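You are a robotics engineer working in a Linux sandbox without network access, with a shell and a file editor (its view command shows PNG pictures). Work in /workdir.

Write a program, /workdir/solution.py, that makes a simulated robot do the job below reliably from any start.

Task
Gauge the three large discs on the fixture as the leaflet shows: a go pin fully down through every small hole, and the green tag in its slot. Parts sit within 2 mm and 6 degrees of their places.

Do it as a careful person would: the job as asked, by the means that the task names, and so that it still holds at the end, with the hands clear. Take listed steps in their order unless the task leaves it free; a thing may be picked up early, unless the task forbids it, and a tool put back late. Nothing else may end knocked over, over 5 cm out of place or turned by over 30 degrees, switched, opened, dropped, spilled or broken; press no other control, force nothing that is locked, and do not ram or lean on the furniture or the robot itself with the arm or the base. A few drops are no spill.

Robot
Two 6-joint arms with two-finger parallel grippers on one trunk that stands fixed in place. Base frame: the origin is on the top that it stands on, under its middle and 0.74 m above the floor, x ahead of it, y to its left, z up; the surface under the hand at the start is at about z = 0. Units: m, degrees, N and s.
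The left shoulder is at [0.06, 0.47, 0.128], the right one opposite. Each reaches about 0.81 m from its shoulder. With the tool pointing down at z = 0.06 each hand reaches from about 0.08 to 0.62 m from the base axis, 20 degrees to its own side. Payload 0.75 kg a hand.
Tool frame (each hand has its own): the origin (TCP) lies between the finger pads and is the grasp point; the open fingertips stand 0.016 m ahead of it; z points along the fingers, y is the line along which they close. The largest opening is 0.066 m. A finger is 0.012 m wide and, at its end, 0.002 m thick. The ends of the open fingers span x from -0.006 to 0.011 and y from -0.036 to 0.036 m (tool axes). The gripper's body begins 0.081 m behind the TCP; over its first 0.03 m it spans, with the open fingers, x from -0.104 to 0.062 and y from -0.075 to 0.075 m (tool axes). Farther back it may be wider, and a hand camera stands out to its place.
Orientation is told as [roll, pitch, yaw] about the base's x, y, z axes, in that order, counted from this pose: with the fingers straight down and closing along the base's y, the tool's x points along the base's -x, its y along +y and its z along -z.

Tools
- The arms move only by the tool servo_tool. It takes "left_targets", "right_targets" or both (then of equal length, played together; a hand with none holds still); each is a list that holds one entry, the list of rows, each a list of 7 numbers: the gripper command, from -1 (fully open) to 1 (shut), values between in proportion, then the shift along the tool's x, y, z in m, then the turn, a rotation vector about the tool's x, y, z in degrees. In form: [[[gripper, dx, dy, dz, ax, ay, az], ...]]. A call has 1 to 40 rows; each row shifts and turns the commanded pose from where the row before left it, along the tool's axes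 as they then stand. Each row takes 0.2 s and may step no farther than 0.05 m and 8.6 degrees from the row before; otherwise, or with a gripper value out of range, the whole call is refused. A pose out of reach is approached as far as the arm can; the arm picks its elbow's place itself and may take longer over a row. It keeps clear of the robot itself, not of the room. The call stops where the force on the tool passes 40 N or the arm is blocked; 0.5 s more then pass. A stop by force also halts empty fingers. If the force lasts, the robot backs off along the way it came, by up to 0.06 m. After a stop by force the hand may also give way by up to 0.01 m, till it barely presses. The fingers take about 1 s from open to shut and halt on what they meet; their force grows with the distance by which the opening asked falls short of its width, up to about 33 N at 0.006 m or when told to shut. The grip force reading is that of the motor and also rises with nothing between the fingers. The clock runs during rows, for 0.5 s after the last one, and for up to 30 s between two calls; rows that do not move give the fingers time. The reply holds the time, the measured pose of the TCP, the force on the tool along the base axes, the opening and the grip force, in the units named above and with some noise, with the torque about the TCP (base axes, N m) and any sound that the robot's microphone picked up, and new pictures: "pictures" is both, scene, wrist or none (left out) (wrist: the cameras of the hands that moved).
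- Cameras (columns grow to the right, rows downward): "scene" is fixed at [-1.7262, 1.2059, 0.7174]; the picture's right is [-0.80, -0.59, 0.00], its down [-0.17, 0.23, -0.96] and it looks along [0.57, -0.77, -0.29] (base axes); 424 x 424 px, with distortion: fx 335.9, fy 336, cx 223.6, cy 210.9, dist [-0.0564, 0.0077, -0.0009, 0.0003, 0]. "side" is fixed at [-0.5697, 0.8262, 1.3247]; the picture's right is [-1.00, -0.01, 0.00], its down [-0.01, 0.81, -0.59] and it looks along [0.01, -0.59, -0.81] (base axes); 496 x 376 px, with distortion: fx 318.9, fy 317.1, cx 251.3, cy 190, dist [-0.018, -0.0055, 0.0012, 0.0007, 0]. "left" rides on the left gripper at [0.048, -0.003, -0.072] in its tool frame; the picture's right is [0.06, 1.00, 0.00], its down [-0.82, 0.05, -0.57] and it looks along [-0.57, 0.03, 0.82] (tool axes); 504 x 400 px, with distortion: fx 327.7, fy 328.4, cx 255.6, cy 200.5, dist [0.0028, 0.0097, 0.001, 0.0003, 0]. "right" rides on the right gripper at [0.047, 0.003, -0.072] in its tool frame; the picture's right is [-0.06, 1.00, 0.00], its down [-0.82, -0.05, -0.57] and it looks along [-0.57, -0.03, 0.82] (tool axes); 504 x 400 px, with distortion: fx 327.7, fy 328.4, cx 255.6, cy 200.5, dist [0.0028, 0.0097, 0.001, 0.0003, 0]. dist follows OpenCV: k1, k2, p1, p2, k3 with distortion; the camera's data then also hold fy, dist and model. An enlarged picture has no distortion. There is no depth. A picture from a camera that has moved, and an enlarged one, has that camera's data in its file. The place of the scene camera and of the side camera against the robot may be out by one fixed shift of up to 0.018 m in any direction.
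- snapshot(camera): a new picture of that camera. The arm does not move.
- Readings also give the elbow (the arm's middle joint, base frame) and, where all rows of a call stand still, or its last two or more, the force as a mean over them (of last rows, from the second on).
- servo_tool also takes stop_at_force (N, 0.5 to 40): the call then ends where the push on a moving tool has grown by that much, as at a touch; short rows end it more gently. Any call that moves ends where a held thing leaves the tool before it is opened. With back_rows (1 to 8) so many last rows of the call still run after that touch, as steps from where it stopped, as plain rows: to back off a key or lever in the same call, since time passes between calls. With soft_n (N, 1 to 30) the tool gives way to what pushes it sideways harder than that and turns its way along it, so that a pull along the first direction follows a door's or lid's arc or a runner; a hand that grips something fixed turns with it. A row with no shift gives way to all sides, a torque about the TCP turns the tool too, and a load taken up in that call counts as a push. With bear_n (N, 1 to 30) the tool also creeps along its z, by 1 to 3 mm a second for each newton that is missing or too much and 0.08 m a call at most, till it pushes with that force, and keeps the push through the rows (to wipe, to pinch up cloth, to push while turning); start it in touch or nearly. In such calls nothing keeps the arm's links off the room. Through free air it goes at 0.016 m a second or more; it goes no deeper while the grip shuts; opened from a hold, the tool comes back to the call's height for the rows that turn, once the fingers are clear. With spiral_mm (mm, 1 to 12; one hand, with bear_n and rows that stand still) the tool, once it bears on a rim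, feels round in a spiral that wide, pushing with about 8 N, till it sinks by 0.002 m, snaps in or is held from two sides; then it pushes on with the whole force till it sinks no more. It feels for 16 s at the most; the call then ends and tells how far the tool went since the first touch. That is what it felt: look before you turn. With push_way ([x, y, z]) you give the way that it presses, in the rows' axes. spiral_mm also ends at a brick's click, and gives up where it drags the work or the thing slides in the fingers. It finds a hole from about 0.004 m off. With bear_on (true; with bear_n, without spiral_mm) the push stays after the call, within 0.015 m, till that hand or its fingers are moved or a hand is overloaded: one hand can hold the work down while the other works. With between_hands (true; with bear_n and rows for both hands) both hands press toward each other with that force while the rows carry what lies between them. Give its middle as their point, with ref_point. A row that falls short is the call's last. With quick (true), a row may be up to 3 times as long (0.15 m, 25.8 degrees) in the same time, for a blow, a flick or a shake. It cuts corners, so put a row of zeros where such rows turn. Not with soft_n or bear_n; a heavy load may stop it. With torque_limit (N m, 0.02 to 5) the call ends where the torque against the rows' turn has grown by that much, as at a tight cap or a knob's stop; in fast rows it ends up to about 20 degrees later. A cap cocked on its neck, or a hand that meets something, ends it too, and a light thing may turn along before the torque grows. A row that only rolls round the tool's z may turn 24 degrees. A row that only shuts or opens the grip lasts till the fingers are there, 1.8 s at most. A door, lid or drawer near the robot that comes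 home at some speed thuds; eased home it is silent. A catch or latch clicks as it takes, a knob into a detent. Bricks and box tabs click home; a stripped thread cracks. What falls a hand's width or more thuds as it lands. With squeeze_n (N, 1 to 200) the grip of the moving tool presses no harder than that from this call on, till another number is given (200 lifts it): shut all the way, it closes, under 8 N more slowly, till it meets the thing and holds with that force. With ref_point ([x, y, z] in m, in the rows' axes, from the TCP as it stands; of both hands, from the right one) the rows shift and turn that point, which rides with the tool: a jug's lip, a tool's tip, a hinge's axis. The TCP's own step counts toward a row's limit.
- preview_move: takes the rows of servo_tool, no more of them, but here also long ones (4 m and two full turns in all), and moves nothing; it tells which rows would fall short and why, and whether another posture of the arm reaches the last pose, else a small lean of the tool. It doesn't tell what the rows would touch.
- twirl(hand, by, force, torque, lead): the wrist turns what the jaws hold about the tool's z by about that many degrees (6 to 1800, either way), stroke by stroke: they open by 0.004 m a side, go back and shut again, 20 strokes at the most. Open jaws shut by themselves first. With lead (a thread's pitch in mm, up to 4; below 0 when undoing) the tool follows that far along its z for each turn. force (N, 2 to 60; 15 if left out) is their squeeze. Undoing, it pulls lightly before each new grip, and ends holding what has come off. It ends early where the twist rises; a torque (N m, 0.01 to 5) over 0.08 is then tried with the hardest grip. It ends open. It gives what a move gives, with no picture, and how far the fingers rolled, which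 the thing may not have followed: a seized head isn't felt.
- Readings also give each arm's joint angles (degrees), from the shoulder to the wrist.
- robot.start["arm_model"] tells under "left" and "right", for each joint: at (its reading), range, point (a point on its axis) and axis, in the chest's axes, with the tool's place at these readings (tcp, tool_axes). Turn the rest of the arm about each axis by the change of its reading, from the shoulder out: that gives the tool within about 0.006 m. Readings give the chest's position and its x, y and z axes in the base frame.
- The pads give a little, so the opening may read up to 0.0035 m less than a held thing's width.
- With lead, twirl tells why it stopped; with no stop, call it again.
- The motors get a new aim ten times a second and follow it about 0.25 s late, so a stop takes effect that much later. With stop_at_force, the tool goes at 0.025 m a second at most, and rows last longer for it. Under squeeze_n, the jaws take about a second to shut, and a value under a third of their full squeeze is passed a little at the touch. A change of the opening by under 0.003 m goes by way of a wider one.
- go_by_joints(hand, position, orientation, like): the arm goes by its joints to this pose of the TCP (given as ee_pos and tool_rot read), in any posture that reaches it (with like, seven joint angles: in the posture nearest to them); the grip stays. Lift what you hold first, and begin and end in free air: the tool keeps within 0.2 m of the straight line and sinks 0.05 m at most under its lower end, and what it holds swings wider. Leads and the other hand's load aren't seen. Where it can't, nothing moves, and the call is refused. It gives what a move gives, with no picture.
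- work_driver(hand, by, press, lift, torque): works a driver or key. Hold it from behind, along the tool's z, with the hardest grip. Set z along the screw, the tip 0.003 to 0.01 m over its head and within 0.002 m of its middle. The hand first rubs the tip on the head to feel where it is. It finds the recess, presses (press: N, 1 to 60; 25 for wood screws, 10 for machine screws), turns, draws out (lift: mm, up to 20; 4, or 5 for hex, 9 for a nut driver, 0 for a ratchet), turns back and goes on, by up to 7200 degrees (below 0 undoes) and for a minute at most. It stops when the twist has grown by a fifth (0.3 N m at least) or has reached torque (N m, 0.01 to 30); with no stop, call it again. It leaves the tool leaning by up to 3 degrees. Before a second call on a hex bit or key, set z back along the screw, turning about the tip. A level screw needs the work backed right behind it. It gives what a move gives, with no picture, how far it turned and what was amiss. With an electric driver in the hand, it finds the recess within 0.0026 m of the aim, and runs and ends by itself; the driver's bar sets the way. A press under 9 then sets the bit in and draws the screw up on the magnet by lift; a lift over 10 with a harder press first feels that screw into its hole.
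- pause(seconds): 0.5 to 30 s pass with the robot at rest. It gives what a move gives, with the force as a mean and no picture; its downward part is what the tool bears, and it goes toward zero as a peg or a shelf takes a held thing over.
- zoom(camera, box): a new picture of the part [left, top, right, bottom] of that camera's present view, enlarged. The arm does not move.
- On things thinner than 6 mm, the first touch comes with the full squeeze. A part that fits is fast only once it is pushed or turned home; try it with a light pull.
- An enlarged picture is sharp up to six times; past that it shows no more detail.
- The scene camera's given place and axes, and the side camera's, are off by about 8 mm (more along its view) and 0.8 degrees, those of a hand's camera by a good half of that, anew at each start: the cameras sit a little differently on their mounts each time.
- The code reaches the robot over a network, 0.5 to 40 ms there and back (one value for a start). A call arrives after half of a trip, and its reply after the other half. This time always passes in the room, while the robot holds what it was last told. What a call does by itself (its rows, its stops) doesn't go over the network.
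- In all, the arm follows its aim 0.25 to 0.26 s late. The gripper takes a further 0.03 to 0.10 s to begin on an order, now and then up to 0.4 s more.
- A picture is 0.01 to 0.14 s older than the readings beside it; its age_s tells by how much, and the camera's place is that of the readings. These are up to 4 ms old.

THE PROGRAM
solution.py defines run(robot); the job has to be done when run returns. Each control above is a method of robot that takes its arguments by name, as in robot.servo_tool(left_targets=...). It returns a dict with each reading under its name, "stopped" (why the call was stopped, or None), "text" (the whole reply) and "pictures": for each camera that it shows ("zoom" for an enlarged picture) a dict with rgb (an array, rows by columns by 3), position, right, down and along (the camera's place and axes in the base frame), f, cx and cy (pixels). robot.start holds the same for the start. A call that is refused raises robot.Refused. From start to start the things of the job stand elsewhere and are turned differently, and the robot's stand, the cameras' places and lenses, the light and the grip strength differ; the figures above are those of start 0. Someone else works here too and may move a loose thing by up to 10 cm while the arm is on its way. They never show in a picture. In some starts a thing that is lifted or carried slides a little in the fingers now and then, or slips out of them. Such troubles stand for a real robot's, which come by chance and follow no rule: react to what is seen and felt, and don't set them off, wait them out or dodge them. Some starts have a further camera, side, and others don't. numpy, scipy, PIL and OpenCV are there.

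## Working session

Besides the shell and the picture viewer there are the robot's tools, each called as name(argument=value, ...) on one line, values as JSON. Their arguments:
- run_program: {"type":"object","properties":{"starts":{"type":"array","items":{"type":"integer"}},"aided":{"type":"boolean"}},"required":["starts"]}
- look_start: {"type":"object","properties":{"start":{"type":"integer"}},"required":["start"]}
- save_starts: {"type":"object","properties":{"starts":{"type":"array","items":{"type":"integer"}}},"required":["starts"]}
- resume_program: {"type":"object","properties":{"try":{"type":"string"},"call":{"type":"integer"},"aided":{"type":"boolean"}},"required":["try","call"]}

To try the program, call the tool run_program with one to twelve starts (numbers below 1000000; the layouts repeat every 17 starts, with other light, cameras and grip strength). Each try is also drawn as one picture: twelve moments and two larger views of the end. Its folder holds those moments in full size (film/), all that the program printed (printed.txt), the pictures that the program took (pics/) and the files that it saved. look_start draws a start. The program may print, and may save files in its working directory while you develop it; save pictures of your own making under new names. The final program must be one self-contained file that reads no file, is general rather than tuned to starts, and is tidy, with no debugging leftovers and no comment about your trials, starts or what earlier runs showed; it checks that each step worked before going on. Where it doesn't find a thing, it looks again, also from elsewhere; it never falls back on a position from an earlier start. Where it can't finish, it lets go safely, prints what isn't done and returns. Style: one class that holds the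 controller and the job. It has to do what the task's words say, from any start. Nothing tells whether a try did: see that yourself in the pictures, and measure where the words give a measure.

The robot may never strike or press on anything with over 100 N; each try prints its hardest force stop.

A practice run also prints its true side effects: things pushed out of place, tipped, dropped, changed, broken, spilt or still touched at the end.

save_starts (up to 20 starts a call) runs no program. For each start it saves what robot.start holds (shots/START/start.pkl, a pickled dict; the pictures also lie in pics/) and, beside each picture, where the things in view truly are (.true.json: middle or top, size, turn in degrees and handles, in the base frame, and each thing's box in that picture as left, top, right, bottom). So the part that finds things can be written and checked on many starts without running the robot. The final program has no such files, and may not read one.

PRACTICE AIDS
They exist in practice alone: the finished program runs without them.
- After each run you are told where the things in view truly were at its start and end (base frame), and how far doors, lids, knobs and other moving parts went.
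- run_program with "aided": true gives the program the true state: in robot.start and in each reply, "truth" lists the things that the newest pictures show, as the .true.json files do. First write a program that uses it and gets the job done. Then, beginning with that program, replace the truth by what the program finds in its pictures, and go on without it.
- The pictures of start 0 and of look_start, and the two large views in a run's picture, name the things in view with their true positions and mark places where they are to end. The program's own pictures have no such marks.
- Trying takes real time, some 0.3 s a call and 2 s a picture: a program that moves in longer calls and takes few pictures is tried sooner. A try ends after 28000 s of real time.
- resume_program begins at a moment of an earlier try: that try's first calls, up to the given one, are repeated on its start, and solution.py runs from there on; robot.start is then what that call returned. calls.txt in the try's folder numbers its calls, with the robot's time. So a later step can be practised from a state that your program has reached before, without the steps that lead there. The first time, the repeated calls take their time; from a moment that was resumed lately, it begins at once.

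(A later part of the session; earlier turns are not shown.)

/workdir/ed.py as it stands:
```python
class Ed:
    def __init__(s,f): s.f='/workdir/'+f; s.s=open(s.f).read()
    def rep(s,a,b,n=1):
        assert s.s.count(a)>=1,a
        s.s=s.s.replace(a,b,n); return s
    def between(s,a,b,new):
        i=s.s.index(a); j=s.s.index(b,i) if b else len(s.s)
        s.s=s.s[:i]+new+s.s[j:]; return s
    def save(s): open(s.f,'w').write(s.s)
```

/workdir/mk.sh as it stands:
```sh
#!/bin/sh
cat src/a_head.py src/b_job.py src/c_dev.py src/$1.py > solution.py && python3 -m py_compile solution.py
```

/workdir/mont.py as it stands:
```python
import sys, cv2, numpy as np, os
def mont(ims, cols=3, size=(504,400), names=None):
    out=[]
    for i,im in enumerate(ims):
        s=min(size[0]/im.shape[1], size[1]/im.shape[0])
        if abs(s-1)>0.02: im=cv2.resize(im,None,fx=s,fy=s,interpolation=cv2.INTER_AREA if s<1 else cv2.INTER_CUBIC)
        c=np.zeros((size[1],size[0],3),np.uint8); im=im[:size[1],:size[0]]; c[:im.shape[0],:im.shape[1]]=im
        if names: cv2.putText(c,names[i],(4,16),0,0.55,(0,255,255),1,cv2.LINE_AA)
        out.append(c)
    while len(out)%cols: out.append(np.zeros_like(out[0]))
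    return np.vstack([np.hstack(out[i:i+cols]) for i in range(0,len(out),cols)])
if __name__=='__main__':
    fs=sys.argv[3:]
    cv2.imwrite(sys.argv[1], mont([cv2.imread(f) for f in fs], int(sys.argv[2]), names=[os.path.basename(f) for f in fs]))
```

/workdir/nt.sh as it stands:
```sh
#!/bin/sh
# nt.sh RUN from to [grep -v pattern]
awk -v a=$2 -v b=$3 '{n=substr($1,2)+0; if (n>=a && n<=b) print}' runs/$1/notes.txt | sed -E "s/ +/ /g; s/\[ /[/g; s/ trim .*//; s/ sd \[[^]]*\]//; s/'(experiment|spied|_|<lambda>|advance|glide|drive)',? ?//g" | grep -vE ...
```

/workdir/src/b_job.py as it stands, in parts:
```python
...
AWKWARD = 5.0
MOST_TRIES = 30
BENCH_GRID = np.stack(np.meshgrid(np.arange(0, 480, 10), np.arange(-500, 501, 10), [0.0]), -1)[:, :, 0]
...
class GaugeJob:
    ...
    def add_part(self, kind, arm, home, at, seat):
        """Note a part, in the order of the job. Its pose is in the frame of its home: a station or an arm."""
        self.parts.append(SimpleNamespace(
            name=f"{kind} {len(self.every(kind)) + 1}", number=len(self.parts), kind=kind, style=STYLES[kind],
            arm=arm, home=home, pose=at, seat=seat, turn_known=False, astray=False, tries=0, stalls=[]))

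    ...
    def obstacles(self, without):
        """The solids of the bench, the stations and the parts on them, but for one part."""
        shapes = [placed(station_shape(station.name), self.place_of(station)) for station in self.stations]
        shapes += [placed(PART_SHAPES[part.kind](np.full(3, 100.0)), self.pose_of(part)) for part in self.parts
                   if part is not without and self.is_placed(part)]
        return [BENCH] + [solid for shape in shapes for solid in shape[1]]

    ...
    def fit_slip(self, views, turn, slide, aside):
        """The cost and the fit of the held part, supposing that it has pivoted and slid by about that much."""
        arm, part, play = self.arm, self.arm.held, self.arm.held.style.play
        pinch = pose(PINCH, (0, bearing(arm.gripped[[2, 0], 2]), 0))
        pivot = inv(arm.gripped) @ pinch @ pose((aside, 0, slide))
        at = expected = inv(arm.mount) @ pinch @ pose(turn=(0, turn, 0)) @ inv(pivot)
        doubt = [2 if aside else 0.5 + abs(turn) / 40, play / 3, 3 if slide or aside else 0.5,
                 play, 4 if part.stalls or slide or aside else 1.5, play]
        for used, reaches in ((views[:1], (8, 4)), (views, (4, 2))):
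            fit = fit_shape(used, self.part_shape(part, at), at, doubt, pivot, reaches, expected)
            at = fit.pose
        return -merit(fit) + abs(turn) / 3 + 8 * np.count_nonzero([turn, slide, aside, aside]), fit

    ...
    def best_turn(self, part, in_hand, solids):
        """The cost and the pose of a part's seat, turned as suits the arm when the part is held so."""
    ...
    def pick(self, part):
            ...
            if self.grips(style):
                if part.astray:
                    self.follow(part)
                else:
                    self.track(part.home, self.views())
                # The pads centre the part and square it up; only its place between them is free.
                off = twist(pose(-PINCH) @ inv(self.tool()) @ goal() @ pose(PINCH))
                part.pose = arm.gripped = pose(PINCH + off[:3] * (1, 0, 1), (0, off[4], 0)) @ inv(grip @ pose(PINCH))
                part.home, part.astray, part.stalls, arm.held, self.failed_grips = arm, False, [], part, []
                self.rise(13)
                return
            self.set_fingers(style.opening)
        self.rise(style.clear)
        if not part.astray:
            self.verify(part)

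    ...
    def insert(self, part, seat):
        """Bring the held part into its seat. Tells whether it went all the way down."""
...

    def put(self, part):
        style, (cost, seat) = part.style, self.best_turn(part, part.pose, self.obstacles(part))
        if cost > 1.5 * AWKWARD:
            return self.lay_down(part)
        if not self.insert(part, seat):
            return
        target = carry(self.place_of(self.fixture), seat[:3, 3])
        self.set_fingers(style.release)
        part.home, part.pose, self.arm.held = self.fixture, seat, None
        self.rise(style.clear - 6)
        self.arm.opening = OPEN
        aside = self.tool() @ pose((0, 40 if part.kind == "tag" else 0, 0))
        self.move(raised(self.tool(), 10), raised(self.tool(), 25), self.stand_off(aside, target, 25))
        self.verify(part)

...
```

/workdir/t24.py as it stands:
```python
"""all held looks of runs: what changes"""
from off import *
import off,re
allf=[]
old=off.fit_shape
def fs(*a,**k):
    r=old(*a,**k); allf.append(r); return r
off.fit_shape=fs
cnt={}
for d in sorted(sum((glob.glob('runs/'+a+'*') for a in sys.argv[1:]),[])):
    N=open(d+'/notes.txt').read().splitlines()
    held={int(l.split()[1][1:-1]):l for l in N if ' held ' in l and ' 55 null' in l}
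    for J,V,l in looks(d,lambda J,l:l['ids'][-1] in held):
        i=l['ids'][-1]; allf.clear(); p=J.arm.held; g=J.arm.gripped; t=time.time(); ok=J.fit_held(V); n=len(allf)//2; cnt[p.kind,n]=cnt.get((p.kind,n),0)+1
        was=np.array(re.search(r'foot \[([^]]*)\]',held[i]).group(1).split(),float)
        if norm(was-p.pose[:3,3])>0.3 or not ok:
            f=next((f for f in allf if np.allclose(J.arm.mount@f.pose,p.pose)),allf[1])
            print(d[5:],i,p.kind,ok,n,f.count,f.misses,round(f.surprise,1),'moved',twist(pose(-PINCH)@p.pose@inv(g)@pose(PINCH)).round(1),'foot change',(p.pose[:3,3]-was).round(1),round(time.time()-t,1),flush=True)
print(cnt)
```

View /workdir/my/a.png

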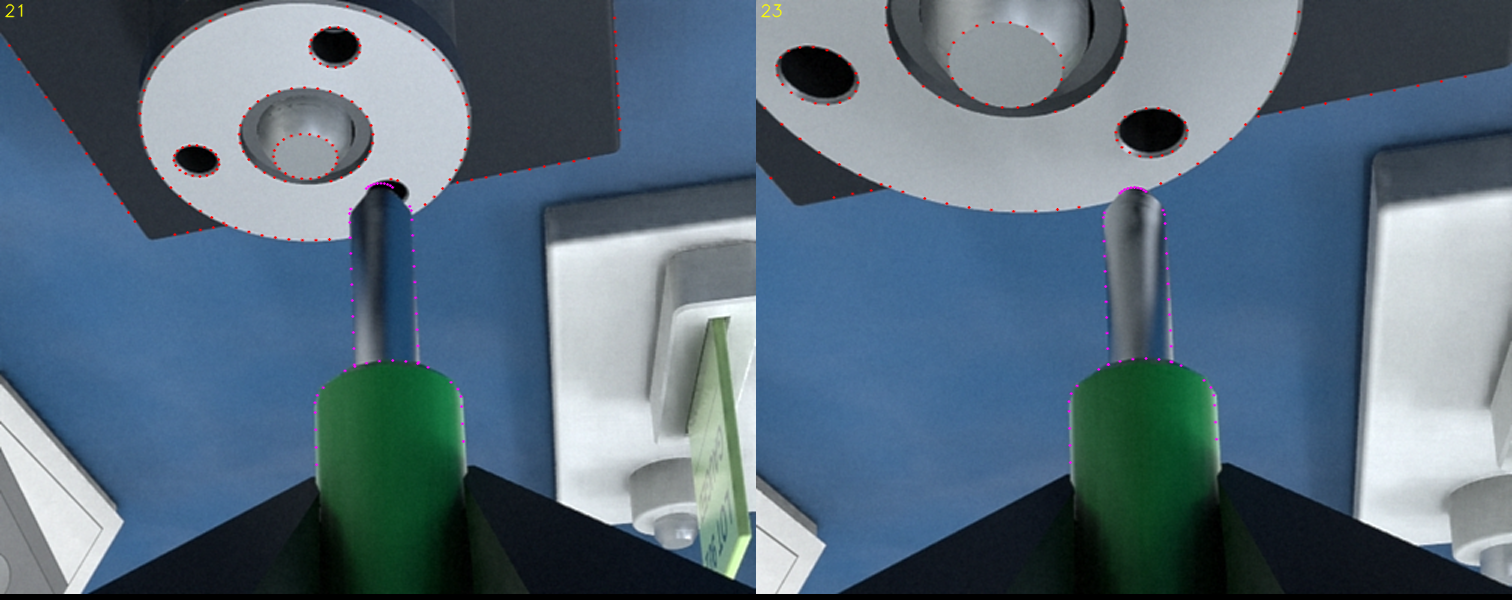

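```bash
cd /workdir && cat > /tmp/e.py <<'EOF'
import sys; sys.path.insert(0,'/workdir')
from ed import Ed
b=Ed('src/b_job.py')
b.rep("+ 8 * np.count_nonzero([turn, slide, aside, aside]), fit","+ 8 * bool(turn) + 8 * bool(slide) + 35 * bool(aside), fit")
b.rep("MOST_TRIES = 30","MOST_TRIES, MOST_PUTS = 40, 10")
b.rep("astray=False, tries=0, stalls=[]))","astray=False, tries=0, puts=0, stalls=[]))")
b.rep('''                part.home, part.astray, part.stalls, arm.held, self.failed_grips = arm, False, [], part, []
''','''                part.home, part.astray, part.puts, part.stalls = arm, False, 0, []
                arm.held, self.failed_grips = part, []
''')
b.rep('''    def put(self, part):
        style, (cost, seat) = part.style, self.best_turn(part, part.pose, self.obstacles(part))
        if cost > 1.5 * AWKWARD:
''','''    def put(self, part):
        """Make one try at seating the held part. Where this grip won't do, lay the part down for another."""
        style, (cost, seat) = part.style, self.best_turn(part, part.pose, self.obstacles(part))
        part.puts += 1
        if cost > 1.5 * AWKWARD or part.puts > MOST_PUTS:
''')
b.save()
EOF
python3 /tmp/e.py; OMP_NUM_THREADS=1 python3 t24.py 021_start21 025_start116; ./mk.sh e0
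```

```text
025_start116 25 disc True 155 271 6 3.3 moved [ 6.5  0.1  1.6  0.1 -0.3 -2.6] foot change [6.5 0.1 1.6] 3.2
025_start116 27 disc True 155 270 7 3.3 moved [ 6.5  0.1  1.6  0.1 -0.4 -2.6] foot change [6.5 0.1 1.6] 3.2
025_start116 29 disc True 155 268 9 3.3 moved [ 6.5  0.1  1.6  0.  -0.4 -2.6] foot change [ 0.4  0.  -0.6] 3.2
{('pin', 155): 1, ('pin', 55): 12, ('disc', 155): 7, ('tag', 55): 2}
```

run_program(starts=[210,211,212,213,214,215,216,217,218,219,220,201])

```text
start 210: the program ran to its end; ended at 608 s after 364 calls; force stops 0; side effects: none; picture: runs/026_start210/film.png
truly, at the start (base frame, m): gauged tag middle [0.106, 0.255, 0.041], turned -72.0 degrees; large flange disc middle [0.011, 0.306, 0.027], turned -20.0 degrees; go pin middle [0.091, -0.238, 0.03], turned -101.0 degrees; go pin middle [0.084, -0.273, 0.03], turned -101.0 degrees; go pin middle [0.077, -0.308, 0.03], turned -101.0 degrees; large flange disc middle [0.035, 0.23, 0.027], turned 43.0 degrees; go pin middle [0.12, -0.28, 0.03], turned -101.0 degrees; go pin middle [0.112, -0.315, 0.03], turned -101.0 degrees; large flange disc middle [0.083, 0.329, 0.027], turned -64.0 degrees; go pin middle [0.162, -0.252, 0.03], turned -101.0 degrees; go pin middle [0.155, -0.287, 0.03], turned -101.0 degrees; go pin middle [0.148, -0.323, 0.03], turned -101.0 degrees; leaflet middle [0.347, 0.072, 0.133], turned -92.0 degrees; gauge fixture middle [0.158, -0.01, 0.02], turned -90.0 degrees; pin rack middle [0.12, -0.28, 0.009], turned -101.0 degrees; disc stand middle [0.057, 0.279, 0.016], turned -72.0 degrees
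truly, at the end (base frame, m): gauged tag middle [0.106, 0.255, 0.041], turned -72.0 degrees; large flange disc middle [0.011, 0.306, 0.027], turned -20.0 degrees; go pin middle [0.403, -0.448, 0.006], turned 90.0 degrees; go pin middle [0.084, -0.273, 0.03], turned -101.0 degrees; go pin middle [0.077, -0.308, 0.03], turned -101.0 degrees; large flange disc middle [0.035, 0.23, 0.027], turned 43.0 degrees; go pin middle [0.12, -0.28, 0.03], turned -101.0 degrees; go pin middle [0.34, -0.42, 0.006], turned -120.0 degrees; large flange disc middle [0.158, 0.02, 0.035], turned -120.0 degrees; go pin middle [0.237, -0.253, 0.006], turned 45.0 degrees; go pin middle [0.155, -0.287, 0.03], turned -101.0 degrees; go pin middle [0.148, -0.323, 0.03], turned -101.0 degrees; pin rack middle [0.12, -0.28, 0.009], turned -101.0 degrees; disc stand middle [0.057, 0.279, 0.016], turned -72.0 degrees; gearbox cover middle [0.133, 0.635, 0.008], turned -86.0 degrees; leaflet middle [0.347, 0.072, 0.133], turned -92.0 degrees
Stopped: pin 1 could not be seated. Not done: pin 1, pin 2, pin 3, disc 2, pin 4, pin 5, pin 6, disc 3, pin 7, pin 8, pin 9, tag 1.
tries [3, 40, 0, 0, 0, 0, 0, 0, 0, 0, 0, 0, 0]
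calls 364 pictures 133 time 607.9

start 211: the program ran to its end; ended at 698 s after 568 calls; force stops 0; side effects: none; picture: runs/026_start211/film.png
truly, at the start (base frame, m): gauged tag middle [0.328, 0.313, 0.041], turned -114.0 degrees; large flange disc middle [0.291, 0.415, 0.027], turned -62.0 degrees; large flange disc middle [0.259, 0.342, 0.027], turned 1.0 degrees; large flange disc middle [0.36, 0.384, 0.027], turned -106.0 degrees; leaflet middle [0.531, 0.092, 0.133], turned -94.0 degrees; gauge fixture middle [0.258, 0.04, 0.02], turned -90.0 degrees; pin rack middle [0.262, -0.229, 0.009], turned -103.0 degrees; disc stand middle [0.307, 0.364, 0.016], turned -114.0 degrees
truly, at the end (base frame, m): gauged tag middle [0.268, -0.073, 0.048], turned -90.0 degrees; large flange disc middle [0.258, 0.15, 0.035], turned -120.0 degrees; go pin middle [0.25, -0.023, 0.044], turned -62.0 degrees; disc stand middle [0.307, 0.364, 0.016], turned -114.0 degrees; pin rack middle [0.262, -0.229, 0.009], turned -103.0 degrees; thumb nut middle [0.328, 0.655, 0.008], turned -90.0 degrees; gearbox cover middle [0.233, 0.685, 0.008], turned -86.0 degrees; thumb nut middle [0.328, 0.72, 0.008], turned -90.0 degrees; gauge fixture middle [0.258, 0.04, 0.02], turned -90.0 degrees; leaflet middle [0.531, 0.092, 0.133], turned -94.0 degrees
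Done: three discs, nine pins and the tag are seated.
tries [3, 2, 2, 2, 3, 4, 2, 2, 3, 2, 2, 2, 2]
calls 568 pictures 124 time 698.5

start 212: the program ran to its end; ended at 37 s after 20 calls; force stops 0; side effects: none; picture: runs/026_start212/film.png
truly, at the start (base frame, m): gauged tag middle [0.37, 0.332, 0.041], turned -73.0 degrees; large flange disc middle [0.276, 0.386, 0.027], turned -21.0 degrees; large flange disc middle [0.299, 0.309, 0.027], turned 42.0 degrees; large flange disc middle [0.347, 0.407, 0.027], turned -65.0 degrees; go pin middle [0.289, -0.262, 0.03], turned -119.0 degrees; gauge fixture middle [0.308, 0.04, 0.02], turned -90.0 degrees; pin rack middle [0.24, -0.276, 0.009], turned -119.0 degrees; leaflet middle [0.607, -0.007, 0.133], turned -97.0 degrees; disc stand middle [0.321, 0.357, 0.016], turned -73.0 degrees
truly, at the end (base frame, m): gauged tag middle [0.37, 0.332, 0.041], turned -73.0 degrees; large flange disc middle [0.276, 0.386, 0.027], turned -21.0 degrees; go pin middle [0.191, -0.29, 0.03], turned -119.0 degrees; large flange disc middle [0.299, 0.309, 0.027], turned 42.0 degrees; go pin middle [0.258, -0.245, 0.03], turned -119.0 degrees; go pin middle [0.24, -0.276, 0.03], turned -119.0 degrees; go pin middle [0.223, -0.308, 0.03], turned -119.0 degrees; large flange disc middle [0.347, 0.407, 0.027], turned -65.0 degrees; go pin middle [0.289, -0.262, 0.03], turned -119.0 degrees; go pin middle [0.272, -0.294, 0.03], turned -119.0 degrees; go pin middle [0.254, -0.325, 0.03], turned -119.0 degrees; pin rack middle [0.24, -0.276, 0.009], turned -119.0 degrees; disc stand middle [0.321, 0.357, 0.016], turned -73.0 degrees; gearbox cover middle [0.283, 0.685, 0.008], turned -86.0 degrees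; thumb nut middle [0.378, 0.655, 0.008], turned -90.0 degrees; thumb nut middle [0.378, 0.72, 0.008], turned -90.0 degrees
Stopped: the fixture was not found. Not done: disc 1, pin 1, pin 2, pin 3, disc 2, pin 4, pin 5, pin 6, disc 3, pin 7, pin 8, pin 9, tag 1.
tries [0, 0, 0, 0, 0, 0, 0, 0, 0, 0, 0, 0, 0]
calls 20 pictures 8 time 37.3

start 213: the program ran to its end; ended at 654 s after 517 calls; force stops 0; side effects: none; picture: runs/026_start213/film.png
truly, at the start (base frame, m): gauged tag middle [0.307, 0.261, 0.041], turned -104.0 degrees; large flange disc middle [0.253, 0.355, 0.027], turned -52.0 degrees; go pin middle [0.196, -0.304, 0.03], turned -68.0 degrees; go pin middle [0.209, -0.337, 0.03], turned -68.0 degrees; go pin middle [0.223, -0.37, 0.03], turned -68.0 degrees; go pin middle [0.243, -0.323, 0.03], turned -68.0 degrees; go pin middle [0.256, -0.357, 0.03], turned -68.0 degrees; large flange disc middle [0.325, 0.337, 0.027], turned -96.0 degrees; go pin middle [0.262, -0.277, 0.03], turned -68.0 degrees; go pin middle [0.276, -0.31, 0.03], turned -68.0 degrees; go pin middle [0.289, -0.343, 0.03], turned -68.0 degrees; leaflet middle [0.489, 0.099, 0.133], turned -93.0 degrees; gauge fixture middle [0.258, -0.01, 0.02], turned -90.0 degrees; pin rack middle [0.243, -0.323, 0.009], turned -68.0 degrees; disc stand middle [0.277, 0.307, 0.016], turned -104.0 degrees
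truly, at the end (base frame, m): gauged tag middle [0.268, -0.124, 0.048], turned -90.0 degrees; large flange disc middle [0.258, 0.02, 0.035], turned -120.0 degrees; large flange disc middle [0.258, 0.1, 0.035], turned -120.0 degrees; go pin middle [0.25, -0.074, 0.044], turned -69.0 degrees; pin rack middle [0.244, -0.323, 0.009], turned -67.0 degrees; disc stand middle [0.277, 0.307, 0.016], turned -104.0 degrees; gearbox cover middle [0.233, 0.635, 0.008], turned -86.0 degrees; leaflet middle [0.489, 0.099, 0.133], turned -93.0 degrees; ring gear middle [0.228, 0.78, 0.009], turned -84.0 degrees; ring gear middle [0.328, 0.78, 0.009], turned -98.0 degrees; gauge fixture middle [0.258, -0.01, 0.02], turned -90.0 degrees
Done: three discs, nine pins and the tag are seated.
tries [3, 2, 2, 2, 3, 2, 2, 2, 3, 2, 2, 2, 2]
calls 517 pictures 116 time 654.0

start 214: the program ran to its end; ended at 585 s after 483 calls; force stops 0; side effects: none; picture: runs/026_start214/film.png
truly, at the start (base frame, m): gauged tag middle [0.251, 0.298, 0.041], turned -75.0 degrees; large flange disc middle [0.159, 0.355, 0.027], turned -23.0 degrees; large flange disc middle [0.179, 0.277, 0.027], turned 40.0 degrees; large flange disc middle [0.232, 0.374, 0.027], turned -67.0 degrees; leaflet middle [0.447, -0.054, 0.133], turned -80.0 degrees; gauge fixture middle [0.158, 0.04, 0.02], turned -90.0 degrees; disc stand middle [0.203, 0.325, 0.016], turned -75.0 degrees; pin rack middle [0.091, -0.257, 0.009], turned -106.0 degrees
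truly, at the end (base frame, m): gauged tag middle [0.168, -0.073, 0.048], turned -90.0 degrees; large flange disc middle [0.158, 0.07, 0.035], turned 0.0 degrees; go pin middle [0.15, -0.023, 0.044], turned -90.0 degrees; large flange disc middle [0.158, -0.01, 0.035], turned 0.0 degrees; go pin middle [0.174, -0.01, 0.044], turned -109.0 degrees; large flange disc middle [0.158, 0.15, 0.035], turned -119.0 degrees; disc stand middle [0.202, 0.325, 0.016], turned -76.0 degrees; pin rack middle [0.094, -0.256, 0.009], turned -105.0 degrees; thumb nut middle [0.228, 0.655, 0.008], turned -90.0 degrees; gearbox cover middle [0.133, 0.685, 0.008], turned -86.0 degrees; thumb nut middle [0.228, 0.72, 0.008], turned -90.0 degrees; gauge fixture middle [0.158, 0.04, 0.02], turned -90.0 degrees; leaflet middle [0.447, -0.054, 0.133], turned -80.0 degrees
Done: three discs, nine pins and the tag are seated.
tries [3, 2, 2, 2, 3, 2, 2, 2, 3, 2, 2, 2, 2]
calls 483 pictures 116 time 584.6

start 215: the program ran to its end; ended at 653 s after 515 calls; force stops 0; side effects: none; picture: runs/026_start215/film.png
truly, at the start (base frame, m): gauged tag middle [0.217, 0.283, 0.041], turned -92.0 degrees; large flange disc middle [0.144, 0.363, 0.027], turned -40.0 degrees; large flange disc middle [0.142, 0.283, 0.027], turned 23.0 degrees; large flange disc middle [0.219, 0.361, 0.027], turned -84.0 degrees; leaflet middle [0.404, 0.073, 0.133], turned -91.0 degrees; gauge fixture middle [0.158, -0.01, 0.02], turned -90.0 degrees; disc stand middle [0.178, 0.322, 0.016], turned -92.0 degrees
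truly, at the end (base frame, m): gauged tag middle [0.168, -0.123, 0.048], turned -90.0 degrees; large flange disc middle [0.158, 0.02, 0.035], turned -120.0 degrees; go pin middle [0.174, -0.06, 0.044], turned -80.0 degrees; large flange disc middle [0.158, -0.06, 0.035], turned 0.0 degrees; large flange disc middle [0.158, 0.1, 0.035], turned -120.0 degrees; go pin middle [0.15, -0.074, 0.044], turned -70.0 degrees; disc stand middle [0.178, 0.322, 0.016], turned -92.0 degrees; pin rack middle [0.062, -0.269, 0.009], turned -91.0 degrees; gearbox cover middle [0.133, 0.635, 0.008], turned -86.0 degrees; leaflet middle [0.404, 0.073, 0.133], turned -91.0 degrees; ring gear middle [0.228, 0.78, 0.009], turned -98.0 degrees; ring gear middle [0.128, 0.78, 0.009], turned -84.0 degrees; gauge fixture middle [0.158, -0.01, 0.02], turned -90.0 degrees
Done: three discs, nine pins and the tag are seated.
tries [3, 2, 2, 2, 3, 2, 2, 2, 3, 2, 2, 2, 3]
calls 515 pictures 120 time 652.9

start 216: the program ran to its end; ended at 266 s after 173 calls; force stops 0; side effects: none; picture: runs/026_start216/film.png
truly, at the start (base frame, m): gauged tag middle [0.074, 0.2, 0.041], turned -123.0 degrees; large flange disc middle [0.053, 0.306, 0.027], turned -71.0 degrees; go pin middle [0.087, -0.283, 0.03], turned -82.0 degrees; go pin middle [0.092, -0.319, 0.03], turned -82.0 degrees; go pin middle [0.097, -0.355, 0.03], turned -82.0 degrees; large flange disc middle [0.009, 0.239, 0.027], turned -8.0 degrees; go pin middle [0.122, -0.278, 0.03], turned -82.0 degrees; go pin middle [0.128, -0.314, 0.03], turned -82.0 degrees; go pin middle [0.133, -0.349, 0.03], turned -82.0 degrees; large flange disc middle [0.116, 0.266, 0.027], turned -115.0 degrees; go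 pin middle [0.158, -0.273, 0.03], turned -82.0 degrees; go pin middle [0.163, -0.309, 0.03], turned -82.0 degrees; go pin middle [0.168, -0.344, 0.03], turned -82.0 degrees; thumb nut middle [0.228, 0.555, 0.008], turned -90.0 degrees; thumb nut middle [0.228, 0.62, 0.008], turned -90.0 degrees; gearbox cover middle [0.133, 0.585, 0.008], turned -86.0 degrees
truly, at the end (base frame, m): gauged tag middle [0.074, 0.2, 0.041], turned -123.0 degrees; large flange disc middle [0.053, 0.306, 0.027], turned -71.0 degrees; go pin middle [0.087, -0.283, 0.03], turned -82.0 degrees; go pin middle [0.092, -0.319, 0.03], turned -82.0 degrees; go pin middle [0.097, -0.355, 0.03], turned -82.0 degrees; large flange disc middle [0.009, 0.239, 0.027], turned -8.0 degrees; go pin middle [0.122, -0.278, 0.03], turned -82.0 degrees; go pin middle [0.128, -0.314, 0.03], turned -82.0 degrees; go pin middle [0.133, -0.349, 0.03], turned -82.0 degrees; large flange disc middle [0.158, 0.05, 0.035], turned -120.0 degrees; go pin middle [0.158, -0.273, 0.03], turned -82.0 degrees; go pin middle [0.163, -0.309, 0.03], turned -82.0 degrees; go pin middle [0.168, -0.344, 0.03], turned -82.0 degrees; pin rack middle [0.128, -0.314, 0.009], turned -82.0 degrees; thumb nut middle [0.228, 0.555, 0.008], turned -90.0 degrees; gearbox cover middle [0.133, 0.585, 0.008], turned -86.0 degrees
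Stopped: pin 1 could not be seated. Not done: pin 1, pin 2, pin 3, disc 2, pin 4, pin 5, pin 6, disc 3, pin 7, pin 8, pin 9, tag 1.
tries [3, 40, 0, 0, 0, 0, 0, 0, 0, 0, 0, 0, 0]
calls 173 pictures 56 time 265.9

start 217: the program ran to its end; ended at 615 s after 505 calls; force stops 0; side effects: none; picture: runs/026_start217/film.png
truly, at the start (base frame, m): gauged tag middle [0.23, 0.218, 0.041], turned -84.0 degrees; large flange disc middle [0.147, 0.287, 0.027], turned -32.0 degrees; go pin middle [0.251, -0.322, 0.03], turned -94.0 degrees; go pin middle [0.249, -0.358, 0.03], turned -94.0 degrees; go pin middle [0.246, -0.394, 0.03], turned -94.0 degrees; large flange disc middle [0.156, 0.208, 0.027], turned 31.0 degrees; go pin middle [0.287, -0.325, 0.03], turned -94.0 degrees; go pin middle [0.285, -0.361, 0.03], turned -94.0 degrees; go pin middle [0.282, -0.397, 0.03], turned -94.0 degrees; large flange disc middle [0.222, 0.295, 0.027], turned -76.0 degrees; go pin middle [0.323, -0.328, 0.03], turned -94.0 degrees; go pin middle [0.32, -0.364, 0.03], turned -94.0 degrees; go pin middle [0.318, -0.399, 0.03], turned -94.0 degrees; thumb nut middle [0.328, 0.555, 0.008], turned -90.0 degrees; thumb nut middle [0.328, 0.62, 0.008], turned -90.0 degrees; gearbox cover middle [0.233, 0.585, 0.008], turned -86.0 degrees
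truly, at the end (base frame, m): gauged tag middle [0.268, -0.173, 0.048], turned -90.0 degrees; large flange disc middle [0.258, -0.03, 0.035], turned 0.0 degrees; large flange disc middle [0.258, -0.11, 0.035], turned 0.0 degrees; go pin middle [0.274, -0.03, 0.044], turned -21.0 degrees; large flange disc middle [0.258, 0.05, 0.035], turned -120.0 degrees; go pin middle [0.25, -0.123, 0.044], turned -20.0 degrees; go pin middle [0.274, -0.11, 0.044], turned -61.0 degrees; pin rack middle [0.285, -0.36, 0.009], turned -94.0 degrees; disc stand middle [0.187, 0.251, 0.016], turned -84.0 degrees; gearbox cover middle [0.233, 0.585, 0.008], turned -86.0 degrees; thumb nut middle [0.328, 0.555, 0.008], turned -90.0 degrees; thumb nut middle [0.328, 0.62, 0.008], turned -90.0 degrees; ring gear middle [0.228, 0.73, 0.009], turned -84.0 degrees; ring gear middle [0.328, 0.73, 0.009], turned -98.0 degrees; gauge fixture middle [0.258, -0.06, 0.02], turned -90.0 degrees
Done: three discs, nine pins and the tag are seated.
tries [3, 2, 2, 2, 3, 2, 2, 2, 3, 2, 2, 2, 2]
calls 505 pictures 116 time 615.2

start 218: the program ran to its end; ended at 635 s after 513 calls; force stops 0; side effects: none; picture: runs/026_start218/film.png
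truly, at the start (base frame, m): gauged tag middle [0.256, 0.317, 0.041], turned -99.0 degrees; large flange disc middle [0.193, 0.405, 0.027], turned -47.0 degrees; large flange disc middle [0.181, 0.326, 0.027], turned 16.0 degrees; large flange disc middle [0.267, 0.394, 0.027], turned -91.0 degrees; go pin middle [0.3, -0.219, 0.03], turned -95.0 degrees; go pin middle [0.297, -0.254, 0.03], turned -95.0 degrees; go pin middle [0.293, -0.29, 0.03], turned -95.0 degrees; leaflet middle [0.437, 0.062, 0.133], turned -88.0 degrees; pin rack middle [0.261, -0.251, 0.009], turned -95.0 degrees; gauge fixture middle [0.158, 0.04, 0.02], turned -90.0 degrees; disc stand middle [0.222, 0.36, 0.016], turned -99.0 degrees
truly, at the end (base frame, m): gauged tag middle [0.168, -0.073, 0.048], turned -90.0 degrees; large flange disc middle [0.158, 0.07, 0.035], turned -120.0 degrees; large flange disc middle [0.158, -0.01, 0.035], turned 0.0 degrees; large flange disc middle [0.158, 0.15, 0.035], turned -120.0 degrees; go pin middle [0.15, -0.024, 0.044], turned -99.0 degrees; disc stand middle [0.222, 0.36, 0.016], turned -99.0 degrees; pin rack middle [0.261, -0.251, 0.009], turned -96.0 degrees; gearbox cover middle [0.133, 0.685, 0.008], turned -86.0 degrees; gauge fixture middle [0.158, 0.04, 0.02], turned -90.0 degrees; leaflet middle [0.437, 0.062, 0.133], turned -88.0 degrees
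Done: three discs, nine pins and the tag are seated.
tries [3, 2, 2, 2, 3, 2, 2, 2, 3, 2, 2, 2, 2]
calls 513 pictures 116 time 634.8

start 219: the program ran to its end; ended at 561 s after 480 calls; force stops 0; side effects: none; picture: runs/026_start219/film.png
truly, at the start (base frame, m): gauged tag middle [0.232, 0.272, 0.041], turned -86.0 degrees; large flange disc middle [0.151, 0.345, 0.027], turned -34.0 degrees; large flange disc middle [0.157, 0.265, 0.027], turned 29.0 degrees; large flange disc middle [0.226, 0.35, 0.027], turned -78.0 degrees; leaflet middle [0.461, -0.048, 0.133], turned -80.0 degrees; gauge fixture middle [0.258, -0.01, 0.02], turned -90.0 degrees; pin rack middle [0.152, -0.237, 0.009], turned -92.0 degrees; disc stand middle [0.189, 0.307, 0.016], turned -86.0 degrees
truly, at the end (base frame, m): gauged tag middle [0.268, -0.124, 0.048], turned -90.0 degrees; large flange disc middle [0.258, 0.02, 0.035], turned 0.0 degrees; large flange disc middle [0.258, -0.06, 0.035], turned 0.0 degrees; go pin middle [0.274, -0.06, 0.044], turned -17.0 degrees; large flange disc middle [0.258, 0.1, 0.035], turned -120.0 degrees; go pin middle [0.25, -0.074, 0.044], turned -60.0 degrees; disc stand middle [0.189, 0.307, 0.016], turned -86.0 degrees; pin rack middle [0.155, -0.24, 0.009], turned -91.0 degrees; gearbox cover middle [0.233, 0.635, 0.008], turned -86.0 degrees; ring gear middle [0.228, 0.78, 0.009], turned -84.0 degrees; ring gear middle [0.328, 0.78, 0.009], turned -98.0 degrees; gauge fixture middle [0.258, -0.01, 0.02], turned -90.0 degrees
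Done: three discs, nine pins and the tag are seated.
tries [3, 2, 2, 2, 3, 2, 2, 2, 3, 2, 2, 2, 2]
calls 480 pictures 116 time 560.6

start 220: the program ran to its end; ended at 566 s after 477 calls; force stops 0; side effects: none; picture: runs/026_start220/film.png
truly, at the start (base frame, m): gauged tag middle [0.111, 0.266, 0.041], turned -67.0 degrees; large flange disc middle [0.012, 0.309, 0.027], turned -15.0 degrees; large flange disc middle [0.042, 0.235, 0.027], turned 48.0 degrees; large flange disc middle [0.081, 0.338, 0.027], turned -59.0 degrees; leaflet middle [0.396, -0.018, 0.133], turned -99.0 degrees; gauge fixture middle [0.108, -0.01, 0.02], turned -90.0 degrees; pin rack middle [0.089, -0.273, 0.009], turned -116.0 degrees; disc stand middle [0.059, 0.285, 0.016], turned -67.0 degrees
truly, at the end (base frame, m): gauged tag middle [0.118, -0.123, 0.048], turned -90.0 degrees; large flange disc middle [0.108, 0.02, 0.035], turned -1.0 degrees; go pin middle [0.1, -0.073, 0.044], turned -88.0 degrees; large flange disc middle [0.108, -0.06, 0.035], turned 120.0 degrees; large flange disc middle [0.108, 0.1, 0.035], turned 1.0 degrees; pin rack middle [0.091, -0.272, 0.009], turned -115.0 degrees; disc stand middle [0.06, 0.285, 0.016], turned -67.0 degrees; gearbox cover middle [0.083, 0.635, 0.008], turned -86.0 degrees; ring gear middle [0.178, 0.78, 0.009], turned -98.0 degrees; leaflet middle [0.396, -0.018, 0.133], turned -99.0 degrees; ring gear middle [0.078, 0.78, 0.009], turned -84.0 degrees
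Done: three discs, nine pins and the tag are seated.
tries [3, 2, 2, 2, 3, 2, 2, 2, 3, 2, 2, 2, 2]
calls 477 pictures 117 time 566.1

start 201: the program ran to its end; ended at 685 s after 536 calls; force stops 0; side effects: none; picture: runs/026_start201/film.png
truly, at the start (base frame, m): gauged tag middle [0.256, 0.317, 0.041], turned -99.0 degrees; large flange disc middle [0.193, 0.405, 0.027], turned -47.0 degrees; large flange disc middle [0.181, 0.326, 0.027], turned 16.0 degrees; large flange disc middle [0.267, 0.394, 0.027], turned -91.0 degrees; go pin middle [0.3, -0.219, 0.03], turned -95.0 degrees; go pin middle [0.297, -0.254, 0.03], turned -95.0 degrees; go pin middle [0.293, -0.29, 0.03], turned -95.0 degrees; leaflet middle [0.437, 0.062, 0.133], turned -88.0 degrees; pin rack middle [0.261, -0.251, 0.009], turned -95.0 degrees; gauge fixture middle [0.158, 0.04, 0.02], turned -90.0 degrees; disc stand middle [0.222, 0.36, 0.016], turned -99.0 degrees
truly, at the end (base frame, m): gauged tag middle [0.168, -0.074, 0.048], turned -90.0 degrees; large flange disc middle [0.158, 0.07, 0.035], turned -120.0 degrees; go pin middle [0.15, 0.164, 0.044], turned -3.0 degrees; large flange disc middle [0.158, -0.01, 0.035], turned 0.0 degrees; go pin middle [0.174, -0.01, 0.044], turned 0.0 degrees; go pin middle [0.174, 0.15, 0.044], turned -51.0 degrees; large flange disc middle [0.158, 0.15, 0.035], turned -120.0 degrees; go pin middle [0.15, -0.023, 0.044], turned -100.0 degrees; disc stand middle [0.222, 0.36, 0.016], turned -99.0 degrees; pin rack middle [0.261, -0.251, 0.009], turned -95.0 degrees; thumb nut middle [0.228, 0.655, 0.008], turned -90.0 degrees; gearbox cover middle [0.133, 0.685, 0.008], turned -86.0 degrees; thumb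 nut middle [0.228, 0.72, 0.008], turned -90.0 degrees; gauge fixture middle [0.158, 0.04, 0.02], turned -90.0 degrees; leaflet middle [0.437, 0.062, 0.133], turned -88.0 degrees
Done: three discs, nine pins and the tag are seated.
tries [3, 2, 2, 2, 3, 2, 2, 2, 3, 2, 2, 2, 2]
calls 536 pictures 116 time 685.4
```

```bash
cd /workdir; echo "## 212"; W=200 ./nt.sh 026_start212 0 40; echo "## 216";  grep MOUNT runs/026_start216/notes.txt; W=260 ./nt.sh 026_start216 0 400 | awk '/===== pin 1/{f=1} f' | head -22;  echo "## 210"; grep MOUNT runs/026_start210/notes.txt; W=200 ./nt.sh 026_start210 0 400 | awk '/===== pin 1/{f=1} f' | head -22
```

```text
## 212
[2 p1] MOUNT left True 1.0
[5 p2] MOUNT right True 0.97
[5 p2] FIND fixture
[10 p4] TEXT ['work', 'get_ready', 'find', 'survey', 'travel', 'move', ] right hand out of reach, approached as far as the arm can: row 11 (row 11: the arm would meet the robot's body; short by 0.02 m
## 216
[2 p1] MOUNT left True 0.99
[5 p2] MOUNT right True 1.0
[49 p16] ===== pin 1 from rack t 70.5
[50 p16] PLAN right pin cost 13.67 lean -10.0 heading 67.95 q [69. -27. 153. 0. 64. 1.] strain 3.33 gap 2.27
[52 p17] see right rack 697 0.8 innov [0.5 -1.2 -0.5 0.1 0.2 -0.1] at [134.1 -315.4 -82.5]
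[53 p17] TEXT ['work', 'pick', 'move', ] right hand out of reach, approached as far as the arm can: row 2 (row 2: the arm would meet the robot's body; short by 0.018 m and 0.0 degrees)
[53 p17] ===== pin 1 from rack t 80.0
[53 p17] PLAN right pin cost 13.32 lean -10.0 heading 67.54 q [69. -27. 153. 0. 64. 1.] strain 3.24 gap 2.27
[55 p18] see right rack 685 0.8 innov [-0. -0.2 -0. 0. 0.1 0. ] at [134. -315.4 -82.5]
[56 p18] TEXT ['work', 'pick', 'move', ] right hand out of reach, approached as far as the arm can: row 2 (row 2: the arm would meet the robot's body; short by 0.02 m and 0.0 degrees)
[56 p18] ===== pin 1 from rack t 84.7
[56 p18] PLAN right pin cost 13.41 lean -10.0 heading 67.53 q [69. -27. 153. 0. 64. 1.] strain 3.27 gap 2.27
[58 p19] see right rack 686 0.81 innov [0.1 -0.3 -0.1 0.1 0.1 -0.1] at [133.8 -315.3 -82.6]
[59 p19] TEXT ['work', 'pick', 'move', ] right hand out of reach, approached as far as the arm can: row 2 (row 2: the arm would meet the robot's body; short by 0.019 m and 0.0 degrees)
[59 p19] ===== pin 1 from rack t 89.2
[59 p19] PLAN right pin cost 13.43 lean -10.0 heading 67.42 q [69. -27. 153. 0. 64. 1.] strain 3.29 gap 2.27
[61 p20] see right rack 691 0.81 innov [0.1 0.2 0. -0. 0. 0.1] at [133.9 -315.3 -82.5]
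[62 p20] TEXT ['work', 'pick', 'move', ] right hand out of reach, approached as far as the arm can: row 2 (row 2: the arm would meet the robot's body; short by 0.02 m and 0.0 degrees)
[62 p20] ===== pin 1 from rack t 93.9
[62 p20] PLAN right pin cost 13.23 lean -10.0 heading 67.5 q [69. -27. 153. 0. 64. 1.] strain 3.21 gap 2.27
[64 p21] see right rack 687 0.81 innov [-0. -0.1 -0. 0. -0. -0. ] at [133.9 -315.3 -82.5]
[65 p21] TEXT ['work', 'pick', 'move', ] right hand out of reach, approached as far as the arm can: row 2 (row 2: the arm would meet the robot's body; short by 0.018 m and 0.0 degrees)
[65 p21] ===== pin 1 from rack t 98.6
[65 p21] PLAN right pin cost 13.32 lean -10.0 heading 67.48 q [69. -27. 153. 0. 64. 1.] strain 3.24 gap 2.27
## 210
[2 p1] MOUNT left True 1.0
[5 p2] MOUNT right True 1.0
[58 p19] ===== pin 1 from rack t 87.9
[59 p19] PLAN right pin cost 1.15 lean 25.0 heading -11.62 q [101. -19. 151. -26. 61. 128.] strain 4.03 gap 5.87
[61 p20] see right rack 492 0.9 innov [-1.7 3.2 -0.7 -0.1 -0.2 -0.3] at [114.8 -276. 168.8]
[62 p20] settle True 0 from [1.9 0.3 0.1] to [1.9 0.3 0.1] [0.1 -0.7 -0. ]
[63 p21] see right rack 466 0.91 innov [0.4 -0.2 0.2 -0. 0. -0.1] at [115.2 -275.8 168.7]
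[63 p21] settle True 0 from [1.5 0.2 -0.2] to [1.5 0.2 -0.2] [0.1 -0.7 0. ]
[68 p21] ease (1.5 0.2 31.7 F5) (1.6 0.3 24.8 F4) (1.4 -0.7 17.0 F4) (0.7 0.2 9.7 F4) (1.0 0.1 2.2 F4) (1.0 -0.5 -0.9 F4)
[69 p21] fingers 0 10.5 32.9
[70 p22] see right rack 279 0.88 innov [0.1 -0.2 -0.3 0.1 -0.1 -0. ] at [115.4 -276. 168.8]
[72 p22] ease (-0.0 -0.0 -13.0 F5) (-0.1 0.3 -4.6 F-6) (-1.0 -0.0 1.7 F-6)
[72 p22] ===== pin 1 from right t 107.4
[75 p24] held pin 1 null 109 5 0.24 best 109 5 0.24 moved [0.1 0. 0.1 0.1 -0.1 -0. ] foot [18.8 -0. 39.5] w 10.5
[75 p24] TRACK FAILED fixture 189 0.43
[75 p24] FIND fixture
[77 p25] see right fixture 257 0.91 innov [0.9 -0.3 0.6 -0.1 -0.3 -0. ] at [150.1 -3.9 0.4]
[78 p25] ease (0.0 -0.0 -6.0 F-6) (-0.7 0.5 4.8 F-5)
[78 p25] ===== pin 1 from right t 117.5
[81 p27] held pin 55 null 100 15 0.1 best 100 15 0.1 moved [0.1 0. 0.1 0. -0. -0. ] foot [18.8 0. 39.4] w 10.5
[81 p27] TRACK FAILED fixture 171 0.38
[81 p27] FIND fixture
[83 p28] see right fixture 255 0.86 innov [-1.3 -6.8 -5.9 -2. 0.6 -0.2] at [143.8 -5.6 0.4]
[84 p28] ease (0.0 0.0 -6.2 F-5) (-0.3 -0.6 3.1 F-6)
```

```bash
cd /workdir && python3 show.py 026_start212 3 1 3:8 && cp my/a.png my/b1.png; python3 show.py 026_start210 3 1 3 23 24 25 27 28 && cp my/a.png my/b2.png;  W=200 ./nt.sh 026_start210 0 58 "ease|settle"; echo; W=200 ./nt.sh 026_start216 0 20 "ease|settle"; grep "PLAN right" runs/*_start{12,29,114,114}/notes.txt | awk -F: '!s[$1]++' | sed -E 's/ +/ /g' | cut -c1-190
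```

```text
[2 p1] MOUNT left True 1.0
[5 p2] MOUNT right True 1.0
[5 p2] FIND fixture
[7 p3] see right fixture 676 0.97 innov [1. -11.7 0.1 -3.3 -0.3 -0.3] at [149.2 -3. 0.1]
[7 p3] FIND rack
[9 p4] see right rack 621 0.93 innov [-0.9 1.1 -0.1 0.3 0.2 0.1] at [115.9 -274. 168.4]
[10 p4] FIND fixture
[18 p8] see left fixture 281 1.0 innov [12.2 -7.4 -6.8 -2. -3.1 -0.2] at [167.4 -72.8 -2.9]
[18 p8] FIND stand
[20 p9] see left stand 489 0.92 innov [1.8 1.6 4.7 0.4 -0.8 0.1] at [65.6 295.3 13.4]
[20 p9] ===== disc 1 from stand t 38.7
[20 p9] PLAN left disc cost 2.87 lean -5.0 heading -76.63 q [75. -27. 155. -0. 57. -2.] strain 1.23 gap 11.68
[22 p10] see left stand 571 0.92 innov [7.2 -1.7 -1.1 0.8 -0.1 -0.3] at [68.1 286.7 14.8]
[22 p10] measure disc 1 True 157 [0.64 0.64 0.7 0.64] 1.0 [40.1 40. 23.4 0.4 -0.4 37.9]
[22 p10] ===== disc 1 from stand t 44.6
[22 p10] PLAN left disc cost 1.56 lean -5.0 heading -77.25 q [75. -25. 154. -0. 56. -2.] strain 0.44 gap 11.24
[24 p11] see left stand 654 0.96 innov [-0.4 -0.4 0.7 0.1 -0.2 0.1] at [68.5 286.4 15.2]
[28 p12] see left stand 467 0.94 innov [-0.1 -0.6 0.9 0.1 -0.2 -0. ] at [69.3 285.3 15.2]
[32 p12] fingers 0 42.7 32.9
[33 p13] see left stand 343 0.92 innov [-0.1 -0.3 0.7 0.1 -0.1 0.2] at [69.8 284.5 15.4]
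[35 p13] ===== disc 1 from left t 61.4
[38 p15] held disc 55 null 256 26 0.93 best 256 26 0.93 moved [0.1 0.1 -0.4 0.3 -0.8 -0.2] foot [2.2 0.1 11.2] w 42.7
[38 p15] see left fixture 146 0.93 innov [3.6 -4.8 5.5 0.3 -0.7 -0.1] at [172.4 -84.9 -0.1]
[43 p17] held disc 55 null 254 28 0.98 best 254 28 0.98 moved [0. 0.2 -0.3 0.3 -1.1 -0.2] foot [2.2 0.1 11.3] w 42.7
[43 p17] see left fixture 138 0.88 innov [0.3 -1.1 0. 0.1 0. 0.1] at [173.3 -85.8 0.4]
[53 p17] fingers 56.0 55.8 0.0
[58 p19] see left fixture 533 0.85 innov [0. -0.2 1.3 -0.3 -0.6 -0.2] at [174.7 -86.8 0.7]
[58 p19] measure disc 1 True 295 [0.94 0.67 0.68 0.68] 0.94 [0. 0. 0.3 -0.3 0.3 0. ]
[58 p19] ===== pin 1 from rack t 87.9

[2 p1] MOUNT left True 0.99
[5 p2] MOUNT right True 1.0
[5 p2] FIND fixture
[7 p3] see right fixture 439 0.93 innov [4.4 4.8 3. 1.5 -1.5 0.2] at [165.1 -61.8 0.6]
[7 p3] FIND rack
[9 p4] see right rack 475 0.84 innov [0.5 2.4 0.4 0.7 -0.2 0.2] at [134.7 -315.9 -82. ]
[10 p4] FIND fixture
[12 p5] see left fixture 757 0.97 innov [-2.8 7.7 -1.6 2.2 0.8 0. ] at [147.7 -62.6 -0.5]
[12 p5] FIND stand
[14 p6] see left stand 418 0.83 innov [0.4 -1.8 -1.3 -0.5 -0. -0.1] at [56.5 249.3 -32.6]
[14 p6] ===== disc 1 from stand t 28.7
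[14 p6] PLAN left disc cost 0.25 lean 0.0 heading -102.6 q [76. -13. 144. 0. 49. -26.] strain 0.03 gap 11.67
[16 p7] see left stand 442 0.95 innov [0.7 1.1 2. 0.1 -0.1 0. ] at [54.7 250.1 -32.5]
[16 p7] measure disc 1 True 156 [0.64 0.62 0.69 0.62] 0.99 [40.1 40. 23.4 0.3 0.1 38.1]
[16 p7] ===== disc 1 from stand t 35.0
[16 p7] PLAN left disc cost 0.17 lean 0.0 heading -84.46 q [77. -13. 144. -0. 49. -8.] strain 0.03 gap 11.61
[18 p8] see left stand 438 0.99 innov [-0.1 0.1 0.7 0. -0.3 0.1] at [54.7 250. -32.4]
runs/024_start114/notes.txt:[37 p13] PLAN right disc cost 3.59 lean 30.0 heading -242.77 q [ 75. 56. 50. 44. 53. -60.] strain 0.24 gap 0.11
```

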